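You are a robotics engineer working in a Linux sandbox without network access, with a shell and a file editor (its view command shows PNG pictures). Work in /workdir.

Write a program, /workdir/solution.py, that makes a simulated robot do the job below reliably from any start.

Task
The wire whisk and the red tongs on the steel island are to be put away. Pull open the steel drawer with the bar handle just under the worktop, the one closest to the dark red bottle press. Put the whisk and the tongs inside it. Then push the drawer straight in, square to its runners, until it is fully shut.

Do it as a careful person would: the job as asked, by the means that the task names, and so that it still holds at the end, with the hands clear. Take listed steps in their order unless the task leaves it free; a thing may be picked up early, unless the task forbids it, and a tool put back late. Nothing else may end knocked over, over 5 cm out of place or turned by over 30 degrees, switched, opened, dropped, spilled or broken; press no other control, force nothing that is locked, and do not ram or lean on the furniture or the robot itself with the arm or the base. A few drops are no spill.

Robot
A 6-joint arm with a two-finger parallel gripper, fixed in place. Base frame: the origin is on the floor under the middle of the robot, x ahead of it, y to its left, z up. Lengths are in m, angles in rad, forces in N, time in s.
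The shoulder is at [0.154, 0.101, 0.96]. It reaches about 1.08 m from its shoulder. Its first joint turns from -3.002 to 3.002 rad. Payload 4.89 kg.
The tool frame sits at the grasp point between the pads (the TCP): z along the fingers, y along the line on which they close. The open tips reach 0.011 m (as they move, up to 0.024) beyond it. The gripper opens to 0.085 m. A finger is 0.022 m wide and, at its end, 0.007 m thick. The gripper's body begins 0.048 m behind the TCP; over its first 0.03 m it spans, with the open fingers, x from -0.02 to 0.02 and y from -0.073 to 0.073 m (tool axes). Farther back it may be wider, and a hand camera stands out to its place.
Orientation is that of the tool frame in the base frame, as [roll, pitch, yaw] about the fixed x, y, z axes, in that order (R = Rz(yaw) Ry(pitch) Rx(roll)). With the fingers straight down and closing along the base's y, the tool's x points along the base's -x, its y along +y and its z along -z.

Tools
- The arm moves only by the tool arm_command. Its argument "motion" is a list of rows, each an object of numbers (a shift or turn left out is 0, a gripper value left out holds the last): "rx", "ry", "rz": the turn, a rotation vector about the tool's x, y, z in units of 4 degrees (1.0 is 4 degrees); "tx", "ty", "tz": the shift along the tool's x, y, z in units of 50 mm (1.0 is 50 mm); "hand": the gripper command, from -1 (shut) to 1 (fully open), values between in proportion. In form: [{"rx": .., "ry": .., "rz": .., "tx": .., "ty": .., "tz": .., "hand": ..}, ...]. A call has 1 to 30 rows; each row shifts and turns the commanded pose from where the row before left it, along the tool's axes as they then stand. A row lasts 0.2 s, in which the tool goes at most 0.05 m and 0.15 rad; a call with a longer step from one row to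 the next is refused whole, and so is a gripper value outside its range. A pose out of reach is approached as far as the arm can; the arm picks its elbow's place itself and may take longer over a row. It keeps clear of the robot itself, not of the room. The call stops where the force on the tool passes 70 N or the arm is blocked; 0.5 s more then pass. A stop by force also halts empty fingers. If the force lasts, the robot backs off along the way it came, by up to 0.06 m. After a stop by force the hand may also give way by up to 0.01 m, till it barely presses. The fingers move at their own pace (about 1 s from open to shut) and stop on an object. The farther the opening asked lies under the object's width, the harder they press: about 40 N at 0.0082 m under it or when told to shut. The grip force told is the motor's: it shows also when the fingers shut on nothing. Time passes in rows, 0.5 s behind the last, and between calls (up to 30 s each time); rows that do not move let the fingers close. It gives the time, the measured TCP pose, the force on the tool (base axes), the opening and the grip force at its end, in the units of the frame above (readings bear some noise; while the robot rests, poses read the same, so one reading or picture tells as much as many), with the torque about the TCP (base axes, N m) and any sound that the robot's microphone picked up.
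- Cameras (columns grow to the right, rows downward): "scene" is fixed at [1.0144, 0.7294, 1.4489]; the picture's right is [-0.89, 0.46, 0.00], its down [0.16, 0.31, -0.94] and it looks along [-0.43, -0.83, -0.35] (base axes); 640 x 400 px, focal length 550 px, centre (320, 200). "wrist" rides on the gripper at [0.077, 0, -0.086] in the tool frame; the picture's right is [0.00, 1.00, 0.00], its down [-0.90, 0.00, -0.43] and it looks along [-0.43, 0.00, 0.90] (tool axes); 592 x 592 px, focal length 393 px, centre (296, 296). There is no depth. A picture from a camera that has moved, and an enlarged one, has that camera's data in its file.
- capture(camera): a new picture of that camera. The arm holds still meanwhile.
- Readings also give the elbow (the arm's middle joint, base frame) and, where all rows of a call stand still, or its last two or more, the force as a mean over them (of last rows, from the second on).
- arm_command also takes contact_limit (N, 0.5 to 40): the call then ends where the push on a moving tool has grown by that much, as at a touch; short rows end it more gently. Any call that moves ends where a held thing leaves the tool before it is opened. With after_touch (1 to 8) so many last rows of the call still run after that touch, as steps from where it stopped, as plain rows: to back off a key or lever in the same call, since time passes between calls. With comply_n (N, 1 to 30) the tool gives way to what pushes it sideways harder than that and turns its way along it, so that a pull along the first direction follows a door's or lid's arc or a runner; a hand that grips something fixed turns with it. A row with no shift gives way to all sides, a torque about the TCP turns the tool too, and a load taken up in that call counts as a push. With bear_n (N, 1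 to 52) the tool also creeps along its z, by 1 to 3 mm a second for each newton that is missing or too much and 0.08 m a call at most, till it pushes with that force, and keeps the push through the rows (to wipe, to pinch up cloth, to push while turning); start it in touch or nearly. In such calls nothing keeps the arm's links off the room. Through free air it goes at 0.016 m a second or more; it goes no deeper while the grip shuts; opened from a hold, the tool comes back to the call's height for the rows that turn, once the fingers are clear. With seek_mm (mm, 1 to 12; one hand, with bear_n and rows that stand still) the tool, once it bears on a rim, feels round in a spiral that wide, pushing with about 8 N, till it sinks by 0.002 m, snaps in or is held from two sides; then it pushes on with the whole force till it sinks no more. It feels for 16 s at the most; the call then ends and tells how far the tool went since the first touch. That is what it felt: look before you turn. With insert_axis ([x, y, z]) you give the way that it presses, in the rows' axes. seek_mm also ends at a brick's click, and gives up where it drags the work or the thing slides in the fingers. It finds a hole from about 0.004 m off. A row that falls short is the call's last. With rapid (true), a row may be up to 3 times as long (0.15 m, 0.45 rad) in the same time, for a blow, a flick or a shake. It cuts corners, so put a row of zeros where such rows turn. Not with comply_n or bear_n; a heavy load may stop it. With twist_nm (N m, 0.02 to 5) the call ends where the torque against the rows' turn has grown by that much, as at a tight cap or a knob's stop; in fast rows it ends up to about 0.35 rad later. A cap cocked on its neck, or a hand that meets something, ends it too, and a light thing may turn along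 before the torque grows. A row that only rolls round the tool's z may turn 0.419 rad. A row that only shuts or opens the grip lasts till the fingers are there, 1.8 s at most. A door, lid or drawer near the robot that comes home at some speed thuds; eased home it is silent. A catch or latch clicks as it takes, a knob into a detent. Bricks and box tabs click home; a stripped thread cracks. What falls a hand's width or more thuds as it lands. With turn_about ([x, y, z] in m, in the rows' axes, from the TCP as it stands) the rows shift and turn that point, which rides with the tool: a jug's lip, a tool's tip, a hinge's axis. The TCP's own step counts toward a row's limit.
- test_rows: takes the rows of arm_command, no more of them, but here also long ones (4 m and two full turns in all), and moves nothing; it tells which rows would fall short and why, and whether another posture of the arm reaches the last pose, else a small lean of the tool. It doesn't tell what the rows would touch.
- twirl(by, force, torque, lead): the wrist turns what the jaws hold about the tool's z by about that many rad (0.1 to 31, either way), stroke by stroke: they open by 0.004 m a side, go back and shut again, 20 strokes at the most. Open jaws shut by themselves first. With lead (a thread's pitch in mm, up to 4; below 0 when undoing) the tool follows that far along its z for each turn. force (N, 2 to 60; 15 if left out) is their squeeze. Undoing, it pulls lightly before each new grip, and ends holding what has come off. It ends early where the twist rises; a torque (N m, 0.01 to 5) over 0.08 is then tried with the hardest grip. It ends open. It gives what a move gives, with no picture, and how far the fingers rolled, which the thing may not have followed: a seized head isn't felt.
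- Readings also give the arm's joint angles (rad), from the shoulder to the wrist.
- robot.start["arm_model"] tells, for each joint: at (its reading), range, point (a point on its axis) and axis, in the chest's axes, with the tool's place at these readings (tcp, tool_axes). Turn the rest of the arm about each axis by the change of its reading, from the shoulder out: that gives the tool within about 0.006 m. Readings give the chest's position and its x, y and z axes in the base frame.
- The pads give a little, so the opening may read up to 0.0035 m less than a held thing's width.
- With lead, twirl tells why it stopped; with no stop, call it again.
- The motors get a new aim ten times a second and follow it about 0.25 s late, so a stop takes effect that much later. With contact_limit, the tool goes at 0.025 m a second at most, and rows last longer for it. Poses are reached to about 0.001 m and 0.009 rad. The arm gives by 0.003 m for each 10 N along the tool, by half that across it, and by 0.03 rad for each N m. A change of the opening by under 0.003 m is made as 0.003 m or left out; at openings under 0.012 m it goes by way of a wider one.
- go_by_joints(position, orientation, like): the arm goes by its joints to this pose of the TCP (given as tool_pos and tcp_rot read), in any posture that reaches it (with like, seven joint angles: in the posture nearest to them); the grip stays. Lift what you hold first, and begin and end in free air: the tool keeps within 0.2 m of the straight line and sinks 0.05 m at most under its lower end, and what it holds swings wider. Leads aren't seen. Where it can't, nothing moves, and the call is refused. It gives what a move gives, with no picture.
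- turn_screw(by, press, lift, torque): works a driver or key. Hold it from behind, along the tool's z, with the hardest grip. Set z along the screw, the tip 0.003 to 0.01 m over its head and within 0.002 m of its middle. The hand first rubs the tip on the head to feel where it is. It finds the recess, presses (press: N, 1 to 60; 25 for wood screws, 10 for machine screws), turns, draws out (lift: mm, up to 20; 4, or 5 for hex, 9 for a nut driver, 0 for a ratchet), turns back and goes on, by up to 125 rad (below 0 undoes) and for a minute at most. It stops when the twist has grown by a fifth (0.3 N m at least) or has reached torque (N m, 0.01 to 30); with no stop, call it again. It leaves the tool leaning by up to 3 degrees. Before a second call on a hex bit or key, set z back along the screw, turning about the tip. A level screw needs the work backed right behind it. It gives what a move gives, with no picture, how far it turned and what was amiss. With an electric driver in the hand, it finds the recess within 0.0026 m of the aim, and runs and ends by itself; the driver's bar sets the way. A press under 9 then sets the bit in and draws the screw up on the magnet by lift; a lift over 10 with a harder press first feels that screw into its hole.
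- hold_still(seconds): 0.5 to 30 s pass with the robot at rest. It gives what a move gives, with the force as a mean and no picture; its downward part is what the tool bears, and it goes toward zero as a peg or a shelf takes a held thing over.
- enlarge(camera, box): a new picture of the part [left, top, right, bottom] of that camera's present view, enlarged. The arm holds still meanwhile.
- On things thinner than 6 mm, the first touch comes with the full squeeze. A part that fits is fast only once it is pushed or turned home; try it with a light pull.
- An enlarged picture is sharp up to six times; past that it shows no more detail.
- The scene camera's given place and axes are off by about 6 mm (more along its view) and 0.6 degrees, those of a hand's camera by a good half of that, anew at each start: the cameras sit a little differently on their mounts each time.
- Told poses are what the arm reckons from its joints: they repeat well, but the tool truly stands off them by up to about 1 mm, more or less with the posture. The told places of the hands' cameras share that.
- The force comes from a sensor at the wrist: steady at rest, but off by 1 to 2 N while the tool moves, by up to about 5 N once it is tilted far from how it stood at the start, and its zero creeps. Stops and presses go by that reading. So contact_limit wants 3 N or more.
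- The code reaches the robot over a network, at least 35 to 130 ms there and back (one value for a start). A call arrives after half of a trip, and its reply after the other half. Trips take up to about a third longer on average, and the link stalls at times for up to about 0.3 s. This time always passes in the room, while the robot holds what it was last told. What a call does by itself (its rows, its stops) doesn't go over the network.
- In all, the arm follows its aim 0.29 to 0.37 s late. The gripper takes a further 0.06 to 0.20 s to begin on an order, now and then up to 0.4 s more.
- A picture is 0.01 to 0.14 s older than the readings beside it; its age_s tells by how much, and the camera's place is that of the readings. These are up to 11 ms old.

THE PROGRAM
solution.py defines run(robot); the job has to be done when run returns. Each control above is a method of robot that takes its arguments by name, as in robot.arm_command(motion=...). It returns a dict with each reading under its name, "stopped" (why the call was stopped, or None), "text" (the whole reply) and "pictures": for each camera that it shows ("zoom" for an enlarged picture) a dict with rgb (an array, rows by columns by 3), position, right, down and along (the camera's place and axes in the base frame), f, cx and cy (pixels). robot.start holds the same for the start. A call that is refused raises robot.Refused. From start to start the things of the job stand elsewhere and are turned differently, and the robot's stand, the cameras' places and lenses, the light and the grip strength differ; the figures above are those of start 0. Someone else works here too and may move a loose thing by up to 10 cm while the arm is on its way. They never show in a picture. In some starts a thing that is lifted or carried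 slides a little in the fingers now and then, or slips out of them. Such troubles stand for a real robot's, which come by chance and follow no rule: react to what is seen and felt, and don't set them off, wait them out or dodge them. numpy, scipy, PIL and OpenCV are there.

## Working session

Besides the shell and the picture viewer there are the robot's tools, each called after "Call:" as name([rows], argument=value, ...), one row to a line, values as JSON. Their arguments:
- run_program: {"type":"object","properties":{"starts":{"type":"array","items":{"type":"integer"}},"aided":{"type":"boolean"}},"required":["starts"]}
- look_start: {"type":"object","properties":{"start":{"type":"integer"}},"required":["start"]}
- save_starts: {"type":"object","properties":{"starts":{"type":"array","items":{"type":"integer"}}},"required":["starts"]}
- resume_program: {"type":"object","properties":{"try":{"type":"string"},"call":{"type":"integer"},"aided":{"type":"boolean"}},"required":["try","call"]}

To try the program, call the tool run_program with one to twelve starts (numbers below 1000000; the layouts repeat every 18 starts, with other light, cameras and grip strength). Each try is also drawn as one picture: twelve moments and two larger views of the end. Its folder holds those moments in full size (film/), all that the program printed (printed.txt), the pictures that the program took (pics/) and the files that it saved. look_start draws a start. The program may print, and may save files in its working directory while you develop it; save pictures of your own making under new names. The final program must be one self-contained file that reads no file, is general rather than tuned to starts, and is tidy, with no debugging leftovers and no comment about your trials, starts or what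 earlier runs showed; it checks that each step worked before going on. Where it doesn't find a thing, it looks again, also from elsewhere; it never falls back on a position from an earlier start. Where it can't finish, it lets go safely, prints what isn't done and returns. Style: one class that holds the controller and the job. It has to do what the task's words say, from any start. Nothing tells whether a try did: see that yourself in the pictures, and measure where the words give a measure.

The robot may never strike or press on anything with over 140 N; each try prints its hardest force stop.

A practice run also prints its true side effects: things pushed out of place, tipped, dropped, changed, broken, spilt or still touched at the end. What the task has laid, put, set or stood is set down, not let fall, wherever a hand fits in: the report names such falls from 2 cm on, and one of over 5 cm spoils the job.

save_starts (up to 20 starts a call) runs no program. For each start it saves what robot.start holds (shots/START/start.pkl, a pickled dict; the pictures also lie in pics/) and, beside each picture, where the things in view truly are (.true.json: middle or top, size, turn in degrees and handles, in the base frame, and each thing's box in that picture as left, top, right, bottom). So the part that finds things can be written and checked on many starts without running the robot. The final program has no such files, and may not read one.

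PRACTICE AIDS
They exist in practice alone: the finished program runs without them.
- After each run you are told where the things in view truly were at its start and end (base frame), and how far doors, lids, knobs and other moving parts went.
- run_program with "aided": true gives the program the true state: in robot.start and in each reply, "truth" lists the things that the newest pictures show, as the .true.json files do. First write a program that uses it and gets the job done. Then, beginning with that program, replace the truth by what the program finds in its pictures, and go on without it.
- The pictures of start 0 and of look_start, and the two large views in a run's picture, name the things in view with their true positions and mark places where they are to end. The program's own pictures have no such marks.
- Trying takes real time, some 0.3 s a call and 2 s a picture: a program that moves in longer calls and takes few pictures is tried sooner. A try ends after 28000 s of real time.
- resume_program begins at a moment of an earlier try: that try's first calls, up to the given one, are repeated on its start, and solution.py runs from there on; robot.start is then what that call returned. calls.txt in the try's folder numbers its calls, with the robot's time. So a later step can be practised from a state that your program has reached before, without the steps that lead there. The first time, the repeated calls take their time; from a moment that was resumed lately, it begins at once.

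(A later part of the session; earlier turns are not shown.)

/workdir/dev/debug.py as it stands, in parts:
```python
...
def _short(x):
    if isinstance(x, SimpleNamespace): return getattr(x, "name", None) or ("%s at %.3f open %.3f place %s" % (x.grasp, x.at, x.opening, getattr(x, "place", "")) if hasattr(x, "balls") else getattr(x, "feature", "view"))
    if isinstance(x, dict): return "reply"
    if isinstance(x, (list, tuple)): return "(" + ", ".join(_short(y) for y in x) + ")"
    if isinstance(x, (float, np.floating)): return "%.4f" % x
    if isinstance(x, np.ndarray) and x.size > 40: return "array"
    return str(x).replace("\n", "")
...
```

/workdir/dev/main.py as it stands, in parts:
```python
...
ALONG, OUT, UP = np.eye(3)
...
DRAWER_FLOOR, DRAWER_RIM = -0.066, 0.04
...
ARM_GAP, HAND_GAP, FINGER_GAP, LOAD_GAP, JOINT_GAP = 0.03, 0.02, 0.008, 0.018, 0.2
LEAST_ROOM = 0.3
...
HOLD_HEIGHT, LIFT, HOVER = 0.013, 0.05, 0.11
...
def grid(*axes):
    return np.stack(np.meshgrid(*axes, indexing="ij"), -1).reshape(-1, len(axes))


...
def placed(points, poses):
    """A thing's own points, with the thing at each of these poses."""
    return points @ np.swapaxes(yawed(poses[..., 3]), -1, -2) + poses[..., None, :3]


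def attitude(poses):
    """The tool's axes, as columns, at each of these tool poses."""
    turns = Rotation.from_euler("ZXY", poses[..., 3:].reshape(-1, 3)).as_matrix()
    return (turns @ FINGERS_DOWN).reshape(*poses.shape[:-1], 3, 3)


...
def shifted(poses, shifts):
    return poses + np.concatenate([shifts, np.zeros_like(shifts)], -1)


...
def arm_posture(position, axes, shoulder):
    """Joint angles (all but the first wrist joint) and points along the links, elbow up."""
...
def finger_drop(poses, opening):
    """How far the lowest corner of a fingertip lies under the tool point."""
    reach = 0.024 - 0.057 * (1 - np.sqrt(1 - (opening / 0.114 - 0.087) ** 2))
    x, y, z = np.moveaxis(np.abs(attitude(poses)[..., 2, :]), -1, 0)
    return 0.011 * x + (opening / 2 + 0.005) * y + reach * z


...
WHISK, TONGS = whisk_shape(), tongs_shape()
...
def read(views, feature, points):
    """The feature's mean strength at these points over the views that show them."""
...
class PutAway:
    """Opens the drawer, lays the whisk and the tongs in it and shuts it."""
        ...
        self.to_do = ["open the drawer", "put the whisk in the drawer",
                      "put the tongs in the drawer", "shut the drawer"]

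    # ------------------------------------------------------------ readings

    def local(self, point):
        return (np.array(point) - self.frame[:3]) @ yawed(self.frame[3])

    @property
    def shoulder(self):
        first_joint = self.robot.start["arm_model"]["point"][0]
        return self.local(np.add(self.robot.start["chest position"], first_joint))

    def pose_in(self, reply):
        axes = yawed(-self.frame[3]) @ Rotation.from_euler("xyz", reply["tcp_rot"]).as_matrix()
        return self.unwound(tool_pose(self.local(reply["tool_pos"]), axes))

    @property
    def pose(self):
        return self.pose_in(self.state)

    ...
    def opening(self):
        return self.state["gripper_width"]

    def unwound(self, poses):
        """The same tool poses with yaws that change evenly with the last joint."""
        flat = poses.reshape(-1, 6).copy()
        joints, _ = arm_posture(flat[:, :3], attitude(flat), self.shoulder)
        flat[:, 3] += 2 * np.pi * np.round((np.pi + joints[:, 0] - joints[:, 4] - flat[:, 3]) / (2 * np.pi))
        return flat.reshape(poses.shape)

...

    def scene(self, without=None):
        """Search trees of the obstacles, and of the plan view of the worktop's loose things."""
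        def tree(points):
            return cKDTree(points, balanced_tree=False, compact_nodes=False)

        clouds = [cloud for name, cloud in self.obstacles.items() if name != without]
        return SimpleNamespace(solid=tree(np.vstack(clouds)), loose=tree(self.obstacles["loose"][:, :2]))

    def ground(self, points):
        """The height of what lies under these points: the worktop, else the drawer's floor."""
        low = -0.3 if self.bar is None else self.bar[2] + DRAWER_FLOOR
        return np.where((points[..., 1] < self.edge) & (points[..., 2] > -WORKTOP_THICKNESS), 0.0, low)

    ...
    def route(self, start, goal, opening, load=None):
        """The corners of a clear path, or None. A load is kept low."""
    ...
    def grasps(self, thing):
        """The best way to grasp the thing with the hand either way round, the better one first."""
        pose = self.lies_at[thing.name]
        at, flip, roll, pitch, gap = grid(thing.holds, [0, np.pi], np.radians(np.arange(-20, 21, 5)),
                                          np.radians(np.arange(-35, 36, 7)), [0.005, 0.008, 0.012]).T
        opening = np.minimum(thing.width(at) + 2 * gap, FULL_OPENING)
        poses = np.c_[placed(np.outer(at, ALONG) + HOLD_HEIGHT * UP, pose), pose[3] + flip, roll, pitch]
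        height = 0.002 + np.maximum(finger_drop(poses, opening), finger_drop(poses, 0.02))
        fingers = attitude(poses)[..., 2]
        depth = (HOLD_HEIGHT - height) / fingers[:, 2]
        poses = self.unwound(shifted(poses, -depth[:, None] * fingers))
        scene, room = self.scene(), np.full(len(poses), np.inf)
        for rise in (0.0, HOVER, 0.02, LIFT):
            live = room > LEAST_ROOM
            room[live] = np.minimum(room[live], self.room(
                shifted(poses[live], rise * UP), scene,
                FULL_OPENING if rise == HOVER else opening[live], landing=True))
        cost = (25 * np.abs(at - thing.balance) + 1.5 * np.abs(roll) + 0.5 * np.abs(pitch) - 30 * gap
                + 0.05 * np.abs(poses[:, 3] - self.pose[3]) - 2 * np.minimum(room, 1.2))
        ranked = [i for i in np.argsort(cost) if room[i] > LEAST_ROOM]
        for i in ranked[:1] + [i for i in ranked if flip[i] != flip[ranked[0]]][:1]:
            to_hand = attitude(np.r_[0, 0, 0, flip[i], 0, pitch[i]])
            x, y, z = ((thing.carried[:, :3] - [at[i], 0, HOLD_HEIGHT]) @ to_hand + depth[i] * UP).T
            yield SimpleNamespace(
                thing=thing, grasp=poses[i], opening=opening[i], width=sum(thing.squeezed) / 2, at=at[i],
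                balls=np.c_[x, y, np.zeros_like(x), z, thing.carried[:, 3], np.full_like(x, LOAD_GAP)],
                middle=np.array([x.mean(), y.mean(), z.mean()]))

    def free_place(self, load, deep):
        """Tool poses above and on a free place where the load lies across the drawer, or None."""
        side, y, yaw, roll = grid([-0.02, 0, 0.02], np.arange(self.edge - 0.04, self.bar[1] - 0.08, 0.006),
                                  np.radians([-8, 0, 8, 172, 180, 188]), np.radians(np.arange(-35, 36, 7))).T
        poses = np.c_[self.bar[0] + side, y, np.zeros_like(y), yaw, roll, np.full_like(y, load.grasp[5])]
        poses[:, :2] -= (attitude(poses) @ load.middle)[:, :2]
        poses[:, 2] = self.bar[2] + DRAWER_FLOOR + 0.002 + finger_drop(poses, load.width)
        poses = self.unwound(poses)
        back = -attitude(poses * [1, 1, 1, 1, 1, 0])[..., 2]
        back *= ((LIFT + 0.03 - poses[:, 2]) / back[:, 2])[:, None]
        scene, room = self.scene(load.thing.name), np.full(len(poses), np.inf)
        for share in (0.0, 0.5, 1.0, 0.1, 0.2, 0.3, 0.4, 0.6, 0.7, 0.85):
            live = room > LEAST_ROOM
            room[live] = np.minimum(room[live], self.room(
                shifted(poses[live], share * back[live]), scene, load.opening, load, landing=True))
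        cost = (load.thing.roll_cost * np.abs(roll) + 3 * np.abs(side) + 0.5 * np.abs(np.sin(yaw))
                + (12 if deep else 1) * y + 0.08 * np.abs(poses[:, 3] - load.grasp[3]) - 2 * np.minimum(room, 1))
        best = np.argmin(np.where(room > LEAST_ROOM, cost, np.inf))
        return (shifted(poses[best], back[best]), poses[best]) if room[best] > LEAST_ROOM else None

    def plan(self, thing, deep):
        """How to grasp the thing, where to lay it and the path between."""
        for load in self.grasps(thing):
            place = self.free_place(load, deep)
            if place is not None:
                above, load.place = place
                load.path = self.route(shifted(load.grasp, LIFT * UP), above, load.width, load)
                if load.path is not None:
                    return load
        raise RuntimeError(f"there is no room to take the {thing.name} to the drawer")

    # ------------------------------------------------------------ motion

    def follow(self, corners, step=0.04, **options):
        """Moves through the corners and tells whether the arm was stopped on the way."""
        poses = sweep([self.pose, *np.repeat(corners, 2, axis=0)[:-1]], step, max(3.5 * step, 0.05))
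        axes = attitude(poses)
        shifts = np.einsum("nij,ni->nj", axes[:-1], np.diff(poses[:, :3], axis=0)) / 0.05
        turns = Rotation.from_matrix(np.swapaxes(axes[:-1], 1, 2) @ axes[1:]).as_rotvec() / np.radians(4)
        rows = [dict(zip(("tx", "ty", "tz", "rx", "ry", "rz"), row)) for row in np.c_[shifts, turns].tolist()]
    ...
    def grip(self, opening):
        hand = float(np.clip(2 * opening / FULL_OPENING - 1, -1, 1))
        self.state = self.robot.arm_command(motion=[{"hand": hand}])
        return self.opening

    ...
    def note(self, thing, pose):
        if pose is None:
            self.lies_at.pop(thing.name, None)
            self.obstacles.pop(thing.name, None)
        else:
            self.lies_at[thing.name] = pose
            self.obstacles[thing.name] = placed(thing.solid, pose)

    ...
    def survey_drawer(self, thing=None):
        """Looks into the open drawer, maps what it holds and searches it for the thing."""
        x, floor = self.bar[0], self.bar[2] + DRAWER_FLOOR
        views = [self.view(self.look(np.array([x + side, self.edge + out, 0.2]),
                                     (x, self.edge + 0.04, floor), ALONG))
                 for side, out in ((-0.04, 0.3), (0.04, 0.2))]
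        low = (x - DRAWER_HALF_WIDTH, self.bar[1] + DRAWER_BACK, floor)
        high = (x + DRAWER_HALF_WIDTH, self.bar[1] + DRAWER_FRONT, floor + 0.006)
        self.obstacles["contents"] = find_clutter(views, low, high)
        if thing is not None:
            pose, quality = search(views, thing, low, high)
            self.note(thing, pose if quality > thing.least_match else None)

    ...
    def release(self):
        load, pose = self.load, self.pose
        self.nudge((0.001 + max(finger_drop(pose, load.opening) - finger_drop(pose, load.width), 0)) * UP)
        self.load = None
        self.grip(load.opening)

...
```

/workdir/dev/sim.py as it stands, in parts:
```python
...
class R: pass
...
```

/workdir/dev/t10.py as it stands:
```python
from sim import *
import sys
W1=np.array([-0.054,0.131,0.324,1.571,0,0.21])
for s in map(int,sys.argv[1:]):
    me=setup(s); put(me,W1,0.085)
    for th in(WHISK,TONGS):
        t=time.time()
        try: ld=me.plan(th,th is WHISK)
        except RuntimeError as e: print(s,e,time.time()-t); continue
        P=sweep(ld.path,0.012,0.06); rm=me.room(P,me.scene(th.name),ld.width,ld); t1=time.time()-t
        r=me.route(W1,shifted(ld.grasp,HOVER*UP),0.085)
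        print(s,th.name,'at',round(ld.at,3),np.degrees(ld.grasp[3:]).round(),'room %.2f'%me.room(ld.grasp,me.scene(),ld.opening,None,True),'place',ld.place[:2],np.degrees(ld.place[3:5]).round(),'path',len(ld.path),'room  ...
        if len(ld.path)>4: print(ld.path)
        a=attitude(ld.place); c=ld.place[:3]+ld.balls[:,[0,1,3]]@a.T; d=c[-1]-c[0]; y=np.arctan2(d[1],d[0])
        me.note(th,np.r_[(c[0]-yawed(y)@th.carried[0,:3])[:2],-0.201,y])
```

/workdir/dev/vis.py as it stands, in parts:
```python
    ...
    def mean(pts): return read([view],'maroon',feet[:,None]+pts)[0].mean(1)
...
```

```bash
cd /workdir; python - <<'E'
s=open('dev/main.py').read()
a=s.index("        for i in ranked[:1] +"); b=s.index("    # ------------------------------------------------------------ motion")
s=s[:a]+'''        for i in ranked[:1] + [i for i in ranked if flip[i] != flip[ranked[0]]][:1]:
            to_hand = attitude(np.r_[0, 0, 0, flip[i], 0, pitch[i]])
            origin = depth[i] * UP - [at[i], 0, HOLD_HEIGHT] @ to_hand
            x, y, z = (origin + thing.carried[:, :3] @ to_hand).T
            yield SimpleNamespace(
                thing=thing, grasp=poses[i], opening=opening[i], width=sum(thing.squeezed) / 2,
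                loose=thing.width(at[i]) + 0.01, origin=origin, flip=flip[i],
                balls=np.c_[x, y, np.zeros_like(x), z, thing.carried[:, 3], np.full_like(x, LOAD_GAP)])

    def resting(self, load, poses):
        """How the load lies in the drawer when it is let go at these tool poses."""
        rest = poses[..., :4] - [0, 0, 0, load.flip]
        rest[..., :3] += attitude(poses) @ load.origin
        rest[..., 2] = self.floor
        return rest

    def free_place(self, load, scene, deep):
        """Tool poses above and on a free place where the load lies across the drawer, or None."""
        side, y, yaw, roll = grid([-0.02, 0, 0.02], np.arange(self.edge - 0.04, self.bar[1] - 0.08, 0.005),
                                  np.radians([-6, 0, 6, 174, 180, 186]), np.radians(np.arange(-35, 36, 7))).T
        poses = np.c_[self.bar[0] + side, y, np.zeros_like(y), yaw, roll, np.full_like(y, load.grasp[5])]
        poses[:, :2] -= (attitude(poses) @ load.balls[:, [0, 1, 3]].mean(0))[:, :2]
        poses[:, 2] = self.floor + 0.002 + finger_drop(poses, load.width)
        poses = self.unwound(poses)
        back = -attitude(poses * [1, 1, 1, 1, 1, 0])[..., 2]
        back *= ((LIFT + 0.03 - poses[:, 2]) / back[:, 2])[:, None]
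        room = np.full(len(poses), np.inf)
        for share in (0.0, 0.5, 1.0, 0.1, 0.2, 0.3, 0.4, 0.6, 0.7, 0.85):
            live = room > LEAST_ROOM
            room[live] = np.minimum(room[live], self.room(
                shifted(poses[live], share * back[live]), scene, load.loose, load, landing=True))
        live = room > LEAST_ROOM
        if not live.any():
            return None
        cost = (load.thing.roll_cost * np.abs(roll) + 3 * np.abs(side) + 0.5 * np.abs(np.sin(yaw))
                + (15 if deep else 1) * y + 0.08 * np.abs(poses[:, 3] - load.grasp[3])
                - 2 * np.minimum(room, 0.8))[live]
        lying = placed(load.thing.solid[::97], self.resting(load, poses[live]))
        cost -= 50 * np.minimum(scene.solid.query(lying, distance_upper_bound=0.02)[0].min(1), 0.015)
        place, back = poses[live][cost.argmin()], back[live][cost.argmin()]
        return shifted(place, back), place

    def plan(self, thing, deep):
        """How to grasp the thing, where to lay it and the path between.

        It is laid on the drawer's flat contents only if the bare floor has no room.
        """
        for scene in (self.scene(thing.name), self.scene(thing.name, "contents")):
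            for load in self.grasps(thing):
                place = self.free_place(load, scene, deep)
                if place is not None:
                    above, load.place = place
                    load.path = self.route(shifted(load.grasp, LIFT * UP), above, load.width, load)
                    if load.path is not None:
                        return load
        raise RuntimeError(f"there is no room to take the {thing.name} to the drawer")

'''+s[b:]
s=s.replace("def scene(self, without=None):","def scene(self, *without):").replace("if name != without]","if name not in without]")
s=s.replace('''    def pose_in(self, reply):''','''    @property
    def floor(self):
        return self.bar[2] + DRAWER_FLOOR

    def pose_in(self, reply):''')
s=s.replace("low = -0.3 if self.bar is None else self.bar[2] + DRAWER_FLOOR","low = -0.3 if self.bar is None else self.floor")
s=s.replace("x, floor = self.bar[0], self.bar[2] + DRAWER_FLOOR","x, floor = self.bar[0], self.floor")
s=s.replace('''finger_drop(pose, load.opening) - finger_drop(pose, load.width), 0)) * UP)
        self.load = None
        self.grip(load.opening)''','''finger_drop(pose, load.loose) - finger_drop(pose, load.width), 0)) * UP)
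        self.load = None
        self.grip(load.loose)''')
open('dev/main.py','w').write(s)
s=open('dev/t10.py').read()
s=s.replace("'at',round(ld.at,3),","")
a=s.index("        a=attitude(ld.place)")
s=s[:a]+"""        rest=me.resting(ld,ld.place); sc=me.scene(th.name)
        print('      rest',rest,'gap %.3f'%sc.solid.query(placed(th.solid,rest))[0].min(),'room %.2f'%me.room(ld.place,sc,ld.loose,ld,True))
        me.note(th,rest)
"""
open('dev/t10.py','w').write(s)
s=open('dev/debug.py').read()
s=s.replace('"%s at %.3f open %.3f place %s" % (x.grasp, x.at, x.opening, getattr(x, "place", ""))','"%s origin %s open %.3f place %s" % (x.grasp, x.origin, x.opening, getattr(x, "place", ""))')
open('dev/debug.py','w').write(s)
E
cd dev; python -c "
from main import *
print(len(WHISK.solid),len(TONGS.solid))"; (timeout 550 python t10.py 0 1 2 3 4 5 6 7 8 > /tmp/a.txt & timeout 550 python t10.py 9 10 11 12 13 14 15 16 17 > /tmp/b.txt; wait); cat /tmp/a.txt /tmp/b.txt
```

```text
3920 17640
0 whisk [270.  -5. -28.] room 1.21 place [0.114 0.191] [180.  35.] path 2 room 1.19 zmax 0.08 len 0.48 cpu 2 2
      rest [ 0.135  0.174 -0.201  0.   ] gap 0.057 room 0.93
0 tongs [88. 15.  0.] room 1.20 place [0.157 0.242] [ 0. -7.] path 2 room 1.50 zmax 0.08 len 0.31 cpu 2 2
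      rest [ 0.272  0.238 -0.201 -3.142] gap 0.011 room 1.24
1 whisk [97. 10. -7.] room 1.14 place [0.107 0.186] [180.  35.] path 4 room 1.16 zmax 0.08 len 0.38 cpu 4 2
      rest [ 0.135  0.169 -0.201  0.   ] gap 0.057 room 0.84
1 tongs [90. 15. 21.] room 1.34 place [0.15  0.237] [180.   7.] path 4 room 1.19 zmax 0.08 len 0.37 cpu 3 2
      rest [ 0.273  0.233 -0.201  3.142] gap 0.016 room 1.28
2 whisk [261. -10. -28.] room 1.36 place [0.114 0.192] [180.  35.] path 2 room 1.19 zmax 0.08 len 0.47 cpu 3 4
      rest [ 0.135  0.174 -0.201  0.   ] gap 0.057 room 0.93
2 tongs [90. 15. 21.] room 1.34 place [0.15  0.242] [180.   7.] path 4 room 1.13 zmax 0.08 len 0.38 cpu 3 2
      rest [ 0.273  0.238 -0.201  3.142] gap 0.011 room 1.34
3 whisk [98.  5. 14.] room 1.15 place [0.109 0.186] [  0. -35.] path 2 room 1.25 zmax 0.08 len 0.47 cpu 3 2
      rest [ 0.135  0.169 -0.201  0.   ] gap 0.057 room 0.79
3 tongs [90. 15. 21.] room 1.34 place [0.15  0.237] [180.   7.] path 4 room 1.18 zmax 0.08 len 0.37 cpu 3 2
      rest [ 0.273  0.233 -0.201  3.142] gap 0.016 room 1.28
4 whisk [270.   0. -28.] room 1.28 place [0.113 0.187] [186.  35.] path 2 room 1.21 zmax 0.08 len 0.47 cpu 2 2
      rest [ 0.136  0.173 -0.201  0.105] gap 0.057 room 0.89
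4 tongs [90. 15.  7.] room 1.21 place [0.155 0.242] [180.   7.] path 4 room 1.21 zmax 0.08 len 0.34 cpu 3 2
      rest [ 0.272  0.238 -0.201  3.142] gap 0.011 room 0.92
5 whisk [262.  -5. -28.] room 1.31 place [0.114 0.191] [180.  35.] path 2 room 1.19 zmax 0.08 len 0.47 cpu 3 2
      rest [ 0.135  0.174 -0.201  0.   ] gap 0.057 room 0.93
5 tongs [90. 15. 21.] room 1.34 place [0.15  0.242] [180.   7.] path 4 room 1.21 zmax 0.08 len 0.38 cpu 3 2
      rest [ 0.273  0.238 -0.201  3.142] gap 0.011 room 1.34
6 whisk [90.  0. -7.] room 1.06 place [0.193 0.189] [  6. -35.] path 2 room 1.26 zmax 0.08 len 0.36 cpu 3 2
      rest [ 0.166  0.171 -0.201 -3.037] gap 0.059 room 0.95
6 tongs [90. 15. 21.] room 1.34 place [0.15  0.237] [180.   7.] path 4 room 1.15 zmax 0.08 len 0.37 cpu 4 2
      rest [ 0.273  0.233 -0.201  3.142] gap 0.013 room 1.28
7 whisk [270.   0. -21.] room 1.23 place [0.111 0.191] [180.  35.] path 2 room 1.19 zmax 0.08 len 0.48 cpu 3 2
      rest [ 0.135  0.174 -0.201  0.   ] gap 0.057 room 0.96
7 tongs [176.  20.   0.] room 1.27 place [0.157 0.242] [180.   7.] path 2 room 0.77 zmax 0.08 len 0.22 cpu 2 2
      rest [ 0.272  0.238 -0.201  3.142] gap 0.011 room 1.25
8 whisk [272.  -5. -21.] room 1.27 place [0.112 0.19 ] [174.  35.] path 2 room 1.27 zmax 0.08 len 0.48 cpu 3 2
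      rest [ 0.134  0.171 -0.201 -0.105] gap 0.059 room 0.83
8 tongs [90. 15. 21.] room 1.34 place [0.15  0.237] [ 0. -7.] path 2 room 1.50 zmax 0.08 len 0.37 cpu 3 2
      rest [ 0.027  0.233 -0.201  0.   ] gap 0.013 room 1.28
9 whisk [270.  -5. -28.] room 1.23 place [0.114 0.191] [180.  35.] path 2 room 1.19 zmax 0.08 len 0.48 cpu 3 2
      rest [ 0.135  0.174 -0.201  0.   ] gap 0.057 room 0.93
9 tongs [180. -20.  21.] room 0.84 place [0.134 0.247] [180.   7.] path 8 room 1.05 zmax 0.22 len 0.98 cpu 12 4
[[-0.043 -0.111  0.083  3.142 -0.349  0.367]
 [-0.195 -0.145  0.158  3.265 -0.074  0.285]
 [-0.214 -0.14   0.159  3.668  0.135  0.336]
 [-0.107 -0.079  0.189  4.275  0.06   0.349]
 [-0.104  0.022  0.215  4.446  0.07   0.282]
 [-0.057  0.054  0.156  4.111  0.132  0.326]
 [ 0.011  0.066  0.146  3.565  0.171  0.331]
 [ 0.134  0.278  0.08   3.142  0.122  0.367]]
      rest [ 0.047  0.243 -0.201  0.   ] gap 0.010 room 1.06
10 whisk [273.   0. -21.] room 1.47 place [0.111 0.191] [180.  35.] path 2 room 1.19 zmax 0.08 len 0.47 cpu 3 2
      rest [ 0.135  0.174 -0.201  0.   ] gap 0.057 room 0.96
10 tongs [99. 15. 21.] room 1.25 place [0.165 0.242] [ 0. -7.] path 4 room 1.24 zmax 0.08 len 0.39 cpu 3 2
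      rest [ 0.273  0.238 -0.201 -3.142] gap 0.011 room 1.00
11 whisk [270.  -5. -28.] room 1.08 place [0.094 0.191] [180.  35.] path 2 room 1.19 zmax 0.08 len 0.48 cpu 2 2
      rest [ 0.115  0.174 -0.201  0.   ] gap 0.050 room 0.79
11 tongs [94. 15.  0.] room 1.23 place [0.157 0.242] [ 0. -7.] path 2 room 1.34 zmax 0.08 len 0.33 cpu 3 2
      rest [ 0.272  0.238 -0.201 -3.142] gap 0.011 room 0.96
12 whisk [90. 10. 21.] room 0.97 place [0.112 0.187] [  0. -35.] path 2 room 0.83 zmax 0.08 len 0.48 cpu 3 2
      rest [ 0.135  0.169 -0.201  0.   ] gap 0.057 room 0.79
12 tongs [89.  0. 14.] room 1.42 place [0.154 0.237] [180.   7.] path 4 room 1.25 zmax 0.08 len 0.36 cpu 4 2
      rest [ 0.272  0.233 -0.201  3.142] gap 0.016 room 1.29
13 whisk [270.  -5. -21.] room 1.17 place [0.112 0.19 ] [174.  35.] path 2 room 1.23 zmax 0.08 len 0.49 cpu 2 2
      rest [ 0.134  0.171 -0.201 -0.105] gap 0.059 room 0.83
13 tongs [93.  0.  0.] room 1.43 place [0.143 0.236] [ 0. -7.] path 2 room 1.50 zmax 0.08 len 0.33 cpu 3 2
      rest [ 0.028  0.233 -0.201  0.   ] gap 0.013 room 1.28
14 whisk [270.   0. -21.] room 1.23 place [0.111 0.191] [180.  35.] path 2 room 1.19 zmax 0.08 len 0.48 cpu 2 2
      rest [ 0.135  0.174 -0.201  0.   ] gap 0.057 room 0.96
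14 tongs [101.  15.   7.] room 1.18 place [0.16  0.242] [ 0. -7.] path 2 room 1.50 zmax 0.08 len 0.37 cpu 2 2
      rest [ 0.272  0.238 -0.201 -3.142] gap 0.011 room 1.22
15 whisk [88.  0.  0.] room 0.64 place [0.194 0.189] [  6. -35.] path 2 room 1.02 zmax 0.08 len 0.38 cpu 3 2
      rest [ 0.166  0.171 -0.201 -3.037] gap 0.059 room 0.98
15 tongs [90. 15. 28.] room 1.31 place [0.148 0.237] [180.   7.] path 4 room 1.13 zmax 0.08 len 0.37 cpu 3 2
      rest [ 0.272  0.233 -0.201  3.142] gap 0.013 room 1.15
16 whisk [272.   5. -28.] room 1.22 place [0.114 0.191] [180.  35.] path 2 room 1.19 zmax 0.08 len 0.48 cpu 3 2
      rest [ 0.135  0.174 -0.201  0.   ] gap 0.057 room 0.93
16 tongs [90. 15. 21.] room 1.34 place [0.15  0.242] [180.   7.] path 4 room 1.17 zmax 0.08 len 0.38 cpu 3 2
      rest [ 0.273  0.238 -0.201  3.142] gap 0.011 room 1.34
17 whisk [268. -10. -21.] room 1.27 place [0.112 0.187] [180.  35.] path 2 room 1.26 zmax 0.08 len 0.47 cpu 3 4
      rest [ 0.135  0.169 -0.201  0.   ] gap 0.057 room 0.79
17 tongs [90. 15. 21.] room 1.34 place [0.15  0.237] [180.   7.] path 4 room 1.21 zmax 0.08 len 0.37 cpu 3 2
      rest [ 0.273  0.233 -0.201  3.142] gap 0.016 room 1.28
```

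```bash
cd /workdir; cat dev/main.py dev/debug.py > solution.py; python -c "import solution"
```

```text
(no output)
```

Call:
run_program(starts=[9,3,4,11,7,12], aided=true)

```text
start 9: the program ran to its end; ended at 196 s after 80 calls; force stops 0; side effects: none; picture: runs/014_start9/film.png
truly, at the start (base frame, m): crown cap drawer middle [0.777, 0.001, 0.736], slid to 0.0 (shut 0.0, open 0.32); whisk middle [0.813, 0.035, 0.927], turned 135.0 degrees; tongs middle [0.742, -0.182, 0.917], turned 45.0 degrees
truly, at the end (base frame, m): crown cap drawer middle [0.777, 0.001, 0.736], slid to -0.0 (shut 0.0, open 0.32); whisk middle [0.885, -0.1, 0.724], turned 45.0 degrees; island drawer3 top [0.838, -0.06, 0.699], turned -135.0 degrees; tongs middle [0.827, -0.038, 0.714], turned 42.0 degrees; sugar cane length middle [0.88, 0.089, 0.912], turned -131.0 degrees; sugar cane length middle [0.916, 0.124, 0.912], turned -133.0 degrees; sugar cane length middle [0.951, 0.159, 0.912], turned -135.0 degrees; crown cap middle [0.438, -0.226, 0.902], turned 135.0 degrees
truly, parts that move: crown cap drawer slides from 0 (shut) to 320 (open) mm: 0 at the start, 0 to 320 on the way, -0 at the end; capper lever turns from 100 (shut) to -4 (open) degrees: 100 at the start, 100 to 100 on the way, 100 at the end
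Done: the whisk and the tongs are in the drawer, and it is shut.

start 3: the program ran to its end; ended at 210 s after 94 calls; force stops 0; side effects: none; picture: runs/014_start3/film.png
truly, at the start (base frame, m): crown cap drawer middle [0.812, -0.105, 0.736], slid to 0.0 (shut 0.0, open 0.32); whisk middle [0.825, -0.057, 0.927], turned 143.0 degrees; tongs middle [0.792, -0.162, 0.915], turned 135.0 degrees
truly, at the end (base frame, m): crown cap drawer middle [0.812, -0.105, 0.736], slid to 0.0 (shut 0.0, open 0.32); island drawer3 top [0.873, -0.166, 0.699], turned -135.0 degrees; tongs middle [0.87, -0.144, 0.714], turned 45.0 degrees; sugar cane length middle [0.915, -0.017, 0.912], turned -131.0 degrees; sugar cane length middle [0.951, 0.018, 0.912], turned -133.0 degrees; sugar cane length middle [0.986, 0.053, 0.912], turned -135.0 degrees
truly, parts that move: crown cap drawer slides from 0 (shut) to 320 (open) mm: 0 at the start, 0 to 320 on the way, 0 at the end; capper lever turns from 100 (shut) to -4 (open) degrees: 100 at the start, 100 to 100 on the way, 100 at the end
Trying again: the fingers missed the whisk.
Done: the whisk and the tongs are in the drawer, and it is shut.

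start 4: the program ran to its end; ended at 5 s after 4 calls; force stops 0; side effects: none; picture: runs/014_start4/film.png
truly, at the start (base frame, m): crown cap drawer middle [0.55, -0.598, 0.736], slid to 0.0 (shut 0.0, open 0.32); whisk middle [0.6, -0.6, 0.927], turned 90.0 degrees; tongs middle [0.484, -0.564, 0.915], turned 90.0 degrees; glass juice bottle middle [0.22, -0.63, 1.01], turned -180.0 degrees; capper lever middle [0.4, -0.695, 1.298], turned to 100.0 degrees (shut 100.0, open -4.0); glass juice bottle middle [0.12, -0.63, 1.01], turned -180.0 degrees; crown cap middle [0.22, -0.52, 0.902], turned 90.0 degrees; crown cap middle [0.15, -0.52, 0.902], turned 90.0 degrees
truly, at the end (base frame, m): crown cap drawer middle [0.55, -0.598, 0.736], slid to 0.0 (shut 0.0, open 0.32); whisk middle [0.6, -0.6, 0.927], turned 90.0 degrees; tongs middle [0.484, -0.564, 0.915], turned 90.0 degrees; capper lever middle [0.4, -0.695, 1.298], turned to 100.0 degrees (shut 100.0, open -4.0); glass juice bottle middle [0.22, -0.63, 1.01], turned -180.0 degrees; crown cap middle [0.22, -0.52, 0.902], turned 90.0 degrees; glass juice bottle middle [0.12, -0.63, 1.01], turned -180.0 degrees; crown cap middle [0.15, -0.52, 0.902], turned 90.0 degrees
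truly, parts that move: crown cap drawer slides from 0 (shut) to 320 (open) mm: 0 at the start, 0 to 0 on the way, 0 at the end; capper lever turns from 100 (shut) to -4 (open) degrees: 100 at the start, 100 to 100 on the way, 100 at the end
Stopped because the arm found no way to where it had to go. Not done: open the drawer, put the whisk in the drawer, put the tongs in the drawer, shut the drawer.

start 11: the program ran to its end; ended at 178 s after 79 calls; force stops 0; side effects: none; picture: runs/014_start11/film.png
truly, at the start (base frame, m): crown cap drawer middle [0.648, 0.55, 0.736], slid to 0.0 (shut 0.0, open 0.32); whisk middle [0.65, 0.6, 0.927], turned 180.0 degrees; tongs middle [0.603, 0.527, 0.912], turned 4.0 degrees
truly, at the end (base frame, m): crown cap drawer middle [0.648, 0.55, 0.736], slid to 0.0 (shut 0.0, open 0.32); island drawer3 top [0.735, 0.55, 0.699], turned -90.0 degrees; tongs middle [0.738, 0.524, 0.714], turned -83.0 degrees; sugar cane length middle [0.66, 0.685, 0.912], turned -86.0 degrees; sugar cane length middle [0.66, 0.735, 0.912], turned -88.0 degrees; sugar cane length middle [0.66, 0.785, 0.912], turned -90.0 degrees
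truly, parts that move: crown cap drawer slides from 0 (shut) to 320 (open) mm: 0 at the start, 0 to 320 on the way, 0 at the end; capper lever turns from 100 (shut) to -4 (open) degrees: 100 at the start, 100 to 100 on the way, 100 at the end
Done: the whisk and the tongs are in the drawer, and it is shut.

start 7: the program ran to its end; ended at 207 s after 91 calls; force stops 0; side effects: none; picture: runs/014_start7/film.png
truly, at the start (base frame, m): crown cap drawer middle [0.741, -0.105, 0.736], slid to 0.0 (shut 0.0, open 0.32); whisk middle [0.778, -0.071, 0.927], turned 135.0 degrees; tongs middle [0.582, -0.155, 0.917], turned -139.0 degrees; glass juice bottle middle [0.53, -0.361, 1.01], turned -135.0 degrees; capper lever middle [0.704, -0.28, 1.298], turned to 100.0 degrees (shut 100.0, open -4.0); glass juice bottle middle [0.46, -0.431, 1.01], turned -135.0 degrees; crown cap middle [0.453, -0.283, 0.902], turned 135.0 degrees; crown cap middle [0.403, -0.332, 0.902], turned 135.0 degrees; funnel middle [0.707, -0.566, 0.962], turned -135.0 degrees
truly, at the end (base frame, m): crown cap drawer middle [0.741, -0.105, 0.736], slid to 0.0 (shut 0.0, open 0.32); island drawer3 top [0.803, -0.166, 0.699], turned -135.0 degrees; tongs middle [0.814, -0.185, 0.714], turned -133.0 degrees; sugar cane length middle [0.845, -0.017, 0.912], turned -131.0 degrees; sugar cane length middle [0.88, 0.018, 0.912], turned -133.0 degrees; sugar cane length middle [0.916, 0.053, 0.912], turned -135.0 degrees; crown cap middle [0.453, -0.283, 0.902], turned 135.0 degrees; crown cap middle [0.403, -0.332, 0.902], turned 135.0 degrees
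truly, parts that move: crown cap drawer slides from 0 (shut) to 320 (open) mm: 0 at the start, 0 to 320 on the way, 0 at the end; capper lever turns from 100 (shut) to -4 (open) degrees: 100 at the start, 100 to 100 on the way, 100 at the end
Trying again: the fingers met something beside the whisk.
Done: the whisk and the tongs are in the drawer, and it is shut.

start 12: the program ran to its end; ended at 174 s after 79 calls; force stops 0; side effects: none; picture: runs/014_start12/film.png
truly, at the start (base frame, m): crown cap drawer middle [0.777, -0.07, 0.736], slid to 0.0 (shut 0.0, open 0.32); whisk middle [0.813, -0.035, 0.927], turned 135.0 degrees; tongs middle [0.76, -0.091, 0.915], turned 134.0 degrees; capper lever middle [0.739, -0.244, 1.298], turned to 100.0 degrees (shut 100.0, open -4.0); crown cap middle [0.488, -0.247, 0.902], turned 135.0 degrees; glass juice bottle middle [0.566, -0.325, 1.01], turned -135.0 degrees; sugar cane length middle [0.88, 0.018, 0.912], turned -131.0 degrees; crown cap middle [0.438, -0.297, 0.902], turned 135.0 degrees; sugar cane length middle [0.916, 0.053, 0.912], turned -133.0 degrees; glass juice bottle middle [0.495, -0.396, 1.01], turned -135.0 degrees
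truly, at the end (base frame, m): crown cap drawer middle [0.777, -0.07, 0.736], slid to 0.0 (shut 0.0, open 0.32); whisk middle [0.899, -0.187, 0.726], turned 37.0 degrees; tongs middle [0.827, -0.11, 0.714], turned 46.0 degrees; sugar cane length middle [0.88, 0.018, 0.912], turned -131.0 degrees; sugar cane length middle [0.916, 0.053, 0.912], turned -133.0 degrees; sugar cane length middle [0.951, 0.088, 0.912], turned -135.0 degrees; crown cap middle [0.438, -0.297, 0.902], turned 135.0 degrees
truly, parts that move: crown cap drawer slides from 0 (shut) to 320 (open) mm: 0 at the start, 0 to 320 on the way, 0 at the end; capper lever turns from 100 (shut) to -4 (open) degrees: 100 at the start, 100 to 100 on the way, 100 at the end
Done: the whisk and the tongs are in the drawer, and it is shut.
```

```bash
cd /workdir; cat runs/014_start4/log.txt runs/014_start4/calls.txt | cut -c1-260; echo; for s in 3 7; do echo == $s; sed -n '/survey_drawer () /,/shut_drawer/p' runs/014_start$s/log.txt | cut -c1-230; done
```

```text
 3 follow {} goal [ 0.272 -0.374  0.413  2.086  0.     0.224] at [ 0.26  -0.386  0.396  2.365  0.002  0.162] w 0.0852 F [0.4, -0.6, -0.4]  
 4 follow {} goal [ 0.272 -0.374  0.413  2.086  0.     0.224] at [ 0.26  -0.385  0.397  2.36   0.001  0.168] w 0.0852 F [-0.2, -0.2, -1.3]  
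 5 follow {} goal [ 0.272 -0.374  0.413  2.086  0.     0.224] at [ 0.26  -0.385  0.397  2.36   0.001  0.166] w 0.0852 F [0.0, -0.1, -0.5]  
find_press RAISED the arm found no way to where it had to go
5 let_go () -> None cpu 0.0
frame [0.  0.  0.9 0. ]
1 0.9 s arm_command
2 3.4 s arm_command
3 4.3 s arm_command
4 5.3 s arm_command

== 3
== 7
```

```bash
cd /workdir; for s in 3 7; do echo == $s; tail -n +12 runs/014_start$s/log.txt | cut -c1-220; done
```

```text
== 3
  grip 0.0115 29.1
27 take_bar () -> True cpu 0.0
 41 follow {'comply_n': 8, 'contact_limit': 15} goal [ 0.153  0.551 -0.138  3.142  0.734  0.003] at [ 0.155  0.511 -0.137  3.144  0.735 -0.003] w 0.0115 F [2.7, -0.9, 3.9] stopped in row 18: the force on the tool changed
44 open_drawer ((view, view, view)) -> None cpu 1.3
   cap 5  TRUE whisk [0.194 0.04  0.026] 1.71 t0 TRUE tongs [ 0.096 -0.01   0.014] 1.57 t0
   cap 6  TRUE whisk [0.194 0.04  0.026] 1.71 t0 TRUE tongs [ 0.096 -0.01   0.014] 1.57 t0
   cap 7  TRUE whisk [0.194 0.04  0.026] 1.71 t0 TRUE tongs [ 0.096 -0.01   0.014] 1.57 t0
   cap 8  TRUE whisk [0.194 0.04  0.026] 1.71 t0 TRUE tongs [ 0.096 -0.01   0.014] 1.57 t0
    search whisk 2 [0.199 0.018 0.    1.734] 0.56
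    search tongs 2 [ 0.11  -0.143  0.     1.57 ] 0.89
56 plan (whisk) -> [ 0.205 -0.008  0.029  1.734  0.087  0.244] origin [0.032 0.    0.022] open 0.044 place [ 0.113  0.182 -0.173  0.    -0.611  0.244] cpu 3.5
   cap 9  TRUE whisk [0.194 0.04  0.026] 1.71 t0 TRUE tongs [ 0.096 -0.01   0.014] 1.57 t0
    refine whisk 1 [0.197 0.018 0.    1.74 ] 0.39
 71 follow {'contact_limit': 5} goal [ 0.205 -0.008  0.029  1.734  0.087  0.244] at [ 0.205 -0.008  0.029  1.738  0.088  0.242] w 0.0441 F [0.2, 0.1, 0.5]  
   cap 10  TRUE whisk [ 0.201 -0.016  0.026] 1.71 t0 TRUE tongs [ 0.096 -0.01   0.014] 1.57 t0
  grip 0.029 28.6
76 let_go () -> None cpu 0.0
   cap 11  TRUE whisk [ 0.204 -0.015  0.026] 1.69 t0 TRUE tongs [ 0.096 -0.01   0.014] 1.57 t0
   cap 12  TRUE whisk [ 0.204 -0.015  0.026] 1.69 t0 TRUE tongs [ 0.096 -0.01   0.014] 1.57 t0
    search whisk 2 [ 0.209 -0.036  0.     1.712] 0.51
    search tongs 2 [ 0.111 -0.142  0.     1.572] 0.89
82 plan (whisk) -> [ 0.211 -0.048  0.028  4.854  0.    -0.489] origin [-0.024  0.     0.019] open 0.044 place [ 0.127  0.186 -0.173  3.142  0.611 -0.489] cpu 3.0
   cap 13  TRUE whisk [ 0.204 -0.015  0.026] 1.69 t0 TRUE tongs [ 0.096 -0.01   0.014] 1.57 t0
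    refine whisk 1 [ 0.209 -0.032  0.     1.703] 0.52
 99 follow {'contact_limit': 5} goal [ 0.211 -0.048  0.028  4.854  0.    -0.489] at [ 0.211 -0.048  0.028  4.86   0.003 -0.492] w 0.0441 F [-0.8, 0.4, 1.1]  
   cap 14  TRUE whisk [ 0.204 -0.015  0.026] 1.69 t0 TRUE tongs [ 0.096 -0.01   0.014] 1.57 t0
  grip 0.0199 29.0
 118 follow {'contact_limit': 5} goal [ 0.129  0.178 -0.185  3.14   0.619 -0.487] at [ 0.127  0.188 -0.172  3.142  0.621 -0.488] w 0.0199 F [0.7, 1.7, 0.3] stopped in row 11: the force on the tool changed by as much as w
118 lower ([ 0.127  0.363  0.08   3.142  0.611 -0.489], [ 0.127  0.186 -0.173  3.142  0.611 -0.489]) -> True cpu 0.0
   cap 15  TRUE whisk [ 0.162  0.174 -0.175] 6.28 t0 TRUE tongs [ 0.096 -0.01   0.014] 1.57 t0
   cap 16  TRUE whisk [ 0.162  0.174 -0.175] 6.28 t0 TRUE tongs [ 0.096 -0.01   0.014] 1.57 t0
    search whisk 2 [ 0.145  0.168 -0.205  6.283] 0.46
131 put_down () -> None cpu 0.7
   cap 17  TRUE whisk [ 0.162  0.174 -0.175] 6.28 t0 TRUE tongs [ 0.096 -0.01   0.014] 1.57 t0
   cap 18  TRUE whisk [ 0.162  0.174 -0.175] 6.28 t0 TRUE tongs [ 0.096 -0.01   0.014] 1.57 t0
    search tongs 2 [ 0.11  -0.144  0.     1.571] 0.89
136 plan (tongs) -> [ 0.115 -0.021  0.031  1.571  0.262  0.367] origin [-0.103  0.     0.073] open 0.071 place [ 0.154  0.25  -0.176  0.     0.     0.367] cpu 2.9
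   cap 19  TRUE whisk [ 0.162  0.174 -0.175] 6.28 t0 TRUE tongs [ 0.096 -0.01   0.014] 1.57 t0
    refine tongs 1 [ 0.109 -0.145  0.     1.551] 0.74
 149 follow {'contact_limit': 5} goal [ 0.115 -0.021  0.031  1.571  0.262  0.367] at [ 0.115 -0.021  0.032  1.579  0.258  0.364] w 0.0711 F [0.1, 1.2, 0.5]  
   cap 20  TRUE whisk [ 0.162  0.174 -0.175] 6.28 t0 TRUE tongs [ 0.096 -0.01   0.014] 1.57 t0
  grip 0.0123 28.6
 166 follow {'contact_limit': 5} goal [ 0.155  0.251 -0.188  0.003 -0.001  0.365] at [ 0.155  0.25  -0.17   0.003 -0.001  0.367] w 0.0123 F [-0.1, 0.9, -0.8] stopped in row 9: the force on the tool changed by as much as 
166 lower ([0.154 0.25  0.08  0.    0.    0.367], [ 0.154  0.25  -0.176  0.     0.     0.367]) -> True cpu 0.0
   cap 21  TRUE whisk [ 0.162  0.174 -0.175] 6.28 t0 TRUE tongs [ 0.165  0.265 -0.187] 6.28 t0
   cap 22  TRUE whisk [ 0.162  0.174 -0.175] 6.28 t0 TRUE tongs [ 0.165  0.265 -0.187] 6.28 t0
    search tongs 2 [ 0.036  0.249 -0.205  6.28 ] 0.88
178 put_down () -> None cpu 0.8
 188 follow {'contact_limit': 8} goal [ 0.154  0.512 -0.137  3.142  0.733  0.   ] at [ 0.154  0.512 -0.137  3.147  0.73  -0.007] w 0.0367 F [0.2, 1.2, 0.5]  
  grip 0.0112 28.5
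190 take_bar () -> True cpu 0.0
 203 follow {'comply_n': 8, 'contact_limit': 20} goal [ 0.152  0.199 -0.137  3.145  0.732 -0.004] at [ 0.153  0.201 -0.137  3.149  0.73  -0.007] w 0.0115 F [-3.2, 3.6, 4.5]  
 207 follow {'contact_limit': 10} goal [ 0.153  0.181 -0.137  3.149  0.73  -0.007] at [ 0.153  0.192 -0.137  3.147  0.73  -0.007] w 0.0112 F [-0.5, 1.8, 5.0] stopped in row 16: the force on the tool changed by as much as
210 shut_drawer () -> None cpu 0.1
frame [ 0.717 -0.223  0.901  0.79 ]
== 7
  grip 0.0115 29.5
25 take_bar () -> True cpu 0.0
 39 follow {'comply_n': 8, 'contact_limit': 15} goal [ 0.152  0.552 -0.132  3.138  0.733  0.007] at [ 0.155  0.511 -0.132  3.131  0.734  0.003] w 0.0115 F [1.3, -2.4, 0.0] stopped in row 18: the force on the tool changed
42 open_drawer ((view, view, view)) -> None cpu 1.8
   cap 5  TRUE whisk [0.198 0.007 0.025] 1.56 t0 TRUE tongs [0.001 0.089 0.015] 3.06 t3
   cap 6  TRUE whisk [0.198 0.007 0.025] 1.56 t0 TRUE tongs [0.001 0.089 0.015] 3.06 t3
   cap 7  TRUE whisk [0.198 0.007 0.025] 1.56 t0 TRUE tongs [0.001 0.089 0.015] 3.06 t3
   cap 8  TRUE whisk [0.198 0.007 0.025] 1.56 t0 TRUE tongs [0.001 0.089 0.015] 3.06 t3
    search whisk 2 [ 0.202 -0.012  0.     1.599] 0.55
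    search tongs 2 [0.133 0.095 0.    3.07 ] 0.90
53 plan (whisk) -> [ 0.203 -0.034  0.028  4.74   0.    -0.489] origin [-0.033  0.     0.015] open 0.044 place [ 0.119  0.187 -0.169  3.142  0.611 -0.489] cpu 2.9
   cap 9  TRUE whisk [0.198 0.007 0.025] 1.56 t0 TRUE tongs [0.001 0.089 0.015] 3.06 t3
    refine whisk 1 [ 0.2   -0.006  0.     1.58 ] 0.54
 70 follow {'contact_limit': 5} goal [ 0.203 -0.034  0.028  4.74   0.    -0.489] at [ 0.203 -0.033  0.049  4.744 -0.003 -0.49 ] w 0.044 F [0.7, -0.4, -0.2] stopped in row 4: the force on the tool changed by as much as wa
71 let_go () -> None cpu 0.0
   cap 10  TRUE whisk [ 0.177 -0.008  0.025] 1.56 t0 TRUE tongs [-0.     0.088  0.015] 3.06 t3
   cap 11  TRUE whisk [ 0.177 -0.008  0.025] 1.56 t0 TRUE tongs [-0.     0.088  0.015] 3.06 t3
    search whisk 2 [ 0.182 -0.025  0.     1.59 ] 0.55
    search tongs 2 [0.133 0.094 0.    3.066] 0.90
80 plan (whisk) -> [ 0.182 -0.047  0.028  4.731  0.    -0.489] origin [-0.033  0.     0.015] open 0.044 place [ 0.119  0.187 -0.169  3.142  0.611 -0.489] cpu 3.3
  route 4  room 0.68 cpu 1.1
   cap 12  TRUE whisk [ 0.177 -0.008  0.025] 1.56 t0 TRUE tongs [-0.     0.088  0.015] 3.06 t3
    refine whisk 1 [ 0.18  -0.022  0.     1.575] 0.52
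 99 follow {'contact_limit': 5} goal [ 0.182 -0.047  0.028  4.731  0.    -0.489] at [ 0.182 -0.047  0.028  4.727 -0.    -0.49 ] w 0.0445 F [-0.1, -0.3, -0.6]  
   cap 13  TRUE whisk [ 0.177 -0.008  0.025] 1.56 t0 TRUE tongs [-0.     0.088  0.015] 3.06 t3
  grip 0.02 28.5
 118 follow {'contact_limit': 5} goal [ 0.119  0.178 -0.181  3.141  0.609 -0.49 ] at [ 0.119  0.185 -0.173  3.138  0.608 -0.485] w 0.02 F [2.2, -1.2, -0.4] stopped in row 11: the force on the tool changed by as much as w
118 lower ([ 0.119  0.361  0.08   3.142  0.611 -0.489], [ 0.119  0.187 -0.169  3.142  0.611 -0.489]) -> True cpu 0.0
   cap 14  TRUE whisk [ 0.159  0.17  -0.176] 6.27 t0 TRUE tongs [-0.     0.088  0.015] 3.06 t3
   cap 15  TRUE whisk [ 0.159  0.17  -0.176] 6.27 t0 TRUE tongs [-0.     0.088  0.015] 3.06 t3
    search whisk 2 [ 0.141  0.169 -0.201 -0.019] 0.51
130 put_down () -> None cpu 0.7
   cap 16  TRUE whisk [ 0.159  0.17  -0.176] 6.27 t0 TRUE tongs [-0.     0.088  0.015] 3.06 t3
   cap 17  TRUE whisk [ 0.159  0.17  -0.176] 6.27 t0 TRUE tongs [-0.     0.088  0.015] 3.06 t3
    search tongs 2 [0.133 0.094 0.    3.067] 0.89
135 plan (tongs) -> [0.016 0.107 0.03  3.067 0.262 0.122] origin [-0.113  0.     0.045] open 0.071 place [ 0.161  0.238 -0.173  3.142  0.122  0.122] cpu 2.6
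   cap 18  TRUE whisk [ 0.159  0.17  -0.176] 6.27 t0 TRUE tongs [-0.     0.088  0.015] 3.06 t3
    refine tongs 1 [0.135 0.094 0.    3.062] 0.77
 148 follow {'contact_limit': 5} goal [0.016 0.107 0.03  3.067 0.262 0.122] at [0.017 0.108 0.03  3.068 0.265 0.121] w 0.0712 F [-0.4, -0.3, -0.4]  
   cap 19  TRUE whisk [ 0.159  0.17  -0.176] 6.27 t0 TRUE tongs [-0.     0.088  0.015] 3.06 t3
  grip 0.0125 28.5
 164 follow {'contact_limit': 5} goal [ 0.16   0.236 -0.185  3.143  0.125  0.118] at [ 0.16   0.237 -0.172  3.141  0.125  0.121] w 0.0125 F [-0.4, -0.1, 0.1] stopped in row 9: the force on the tool changed by as much as 
164 lower ([0.161 0.269 0.08  3.142 0.122 0.122], [ 0.161  0.238 -0.173  3.142  0.122  0.122]) -> True cpu 0.0
   cap 20  TRUE whisk [ 0.159  0.17  -0.176] 6.27 t0 TRUE tongs [ 0.145  0.218 -0.188] 3.16 t0
   cap 21  TRUE whisk [ 0.159  0.17  -0.176] 6.27 t0 TRUE tongs [ 0.145  0.218 -0.188] 3.16 t0
    search tongs 2 [ 0.278  0.238 -0.201  3.168] 0.89
175 put_down () -> None cpu 0.8
 185 follow {'contact_limit': 8} goal [ 0.155  0.512 -0.134  3.142  0.733  0.   ] at [ 0.156  0.512 -0.134  3.138  0.733  0.005] w 0.0365 F [-0.5, -0.7, -1.3]  
  grip 0.0115 29.2
186 take_bar () -> True cpu 0.0
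 199 follow {'comply_n': 8, 'contact_limit': 20} goal [ 0.152  0.2   -0.131  3.138  0.735  0.003] at [ 0.152  0.203 -0.132  3.142  0.732  0.   ] w 0.0115 F [-4.0, 1.0, 3.8]  
 204 follow {'contact_limit': 10} goal [ 0.152  0.183 -0.132  3.142  0.732  0.   ] at [ 0.152  0.191 -0.132  3.14   0.732  0.   ] w 0.0115 F [-1.1, -0.2, 4.9] stopped in row 17: the force on the tool changed by as much a
207 shut_drawer () -> None cpu 0.1
frame [ 0.645 -0.217  0.902  0.797]
```

```bash
cd /workdir; python - <<'E'
import sys; sys.path.insert(0,'dev')
from sim import *
r=R(); r.start=pickle.load(open('shots/4/start.pkl','rb'))
me=PutAway(r)
print(me.shoulder, me.pose, r.start['joint angles'])
for p in ([0.272,-0.374,0.413,2.086,0,0.224],[0.26,-0.385,0.397,2.36,0.001,0.166]):
    p=np.array([p]); j,l=arm_posture(p[:,:3],attitude(p),me.shoulder); print(j, l[0,[0,5,9,13,16,21]])
print(r.start['arm_model'])
E
```

```text
[0.06 0.   0.06] [ 0.226 -0.417  0.325  3.142 -0.001  0.   ] [-1.494, -0.129, 0.0, 1.48, 1.353, 1.571, -1.494]
[[-1.419 -0.251  1.411  1.492 -0.355]] [[ 0.051  0.105  0.472]
 [ 0.081 -0.092  0.559]
 [ 0.105 -0.25   0.628]
 [ 0.231 -0.231  0.628]
 [ 0.247 -0.337  0.651]
 [ 0.261 -0.354  0.515]]
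[[-1.467 -0.213  1.398  1.467 -0.679]] [[ 0.058  0.09   0.475]
 [ 0.078 -0.111  0.557]
 [ 0.095 -0.271  0.623]
 [ 0.222 -0.258  0.623]
 [ 0.233 -0.367  0.637]
 [ 0.248 -0.373  0.501]]
{'at': [-1.49453, -0.12828, 0.0, 1.48074, 1.35246, 1.5708, -1.49365], 'range': [[-2.96706, 2.96706], [-1.65806, 1.95477], [0.0, 0.0], [0.03491, 2.86234], [-1.15192, 4.76475], [-2.96706, 2.96706], [-3.05433, 3.05433]], 'point': [[0.06, 0.0, 0.0], [0.1976, 0.0105, 0.0], [0.1976, 0.0105, 0.0], [0.0628, 0.0548, 0.4215], [0.092, -0.3268, 0.5065], [0.2186, -0.3171, 0.5065], [0.2263, -0.4168, 0.4065]], 'axis': [[0.0, 0.0, 1.0], [0.9971, 0.0762, 0.0], [0.0, 0.0, 0.0], [0.9971, 0.0762, 0.0], [-0.9971, -0.0762, 0.0], [-0.0762, 0.9971, -0.0002], [0.0, -0.0002, -1.0]], 'slides': [False, False, False, False, False, False, False], 'tcp': [0.2263, -0.4169, 0.2644], 'tool_axes': [[-1.0, 0.0009, 0.0], [0.0009, 1.0, -0.0002], [0.0, -0.0002, -1.0]]}
```

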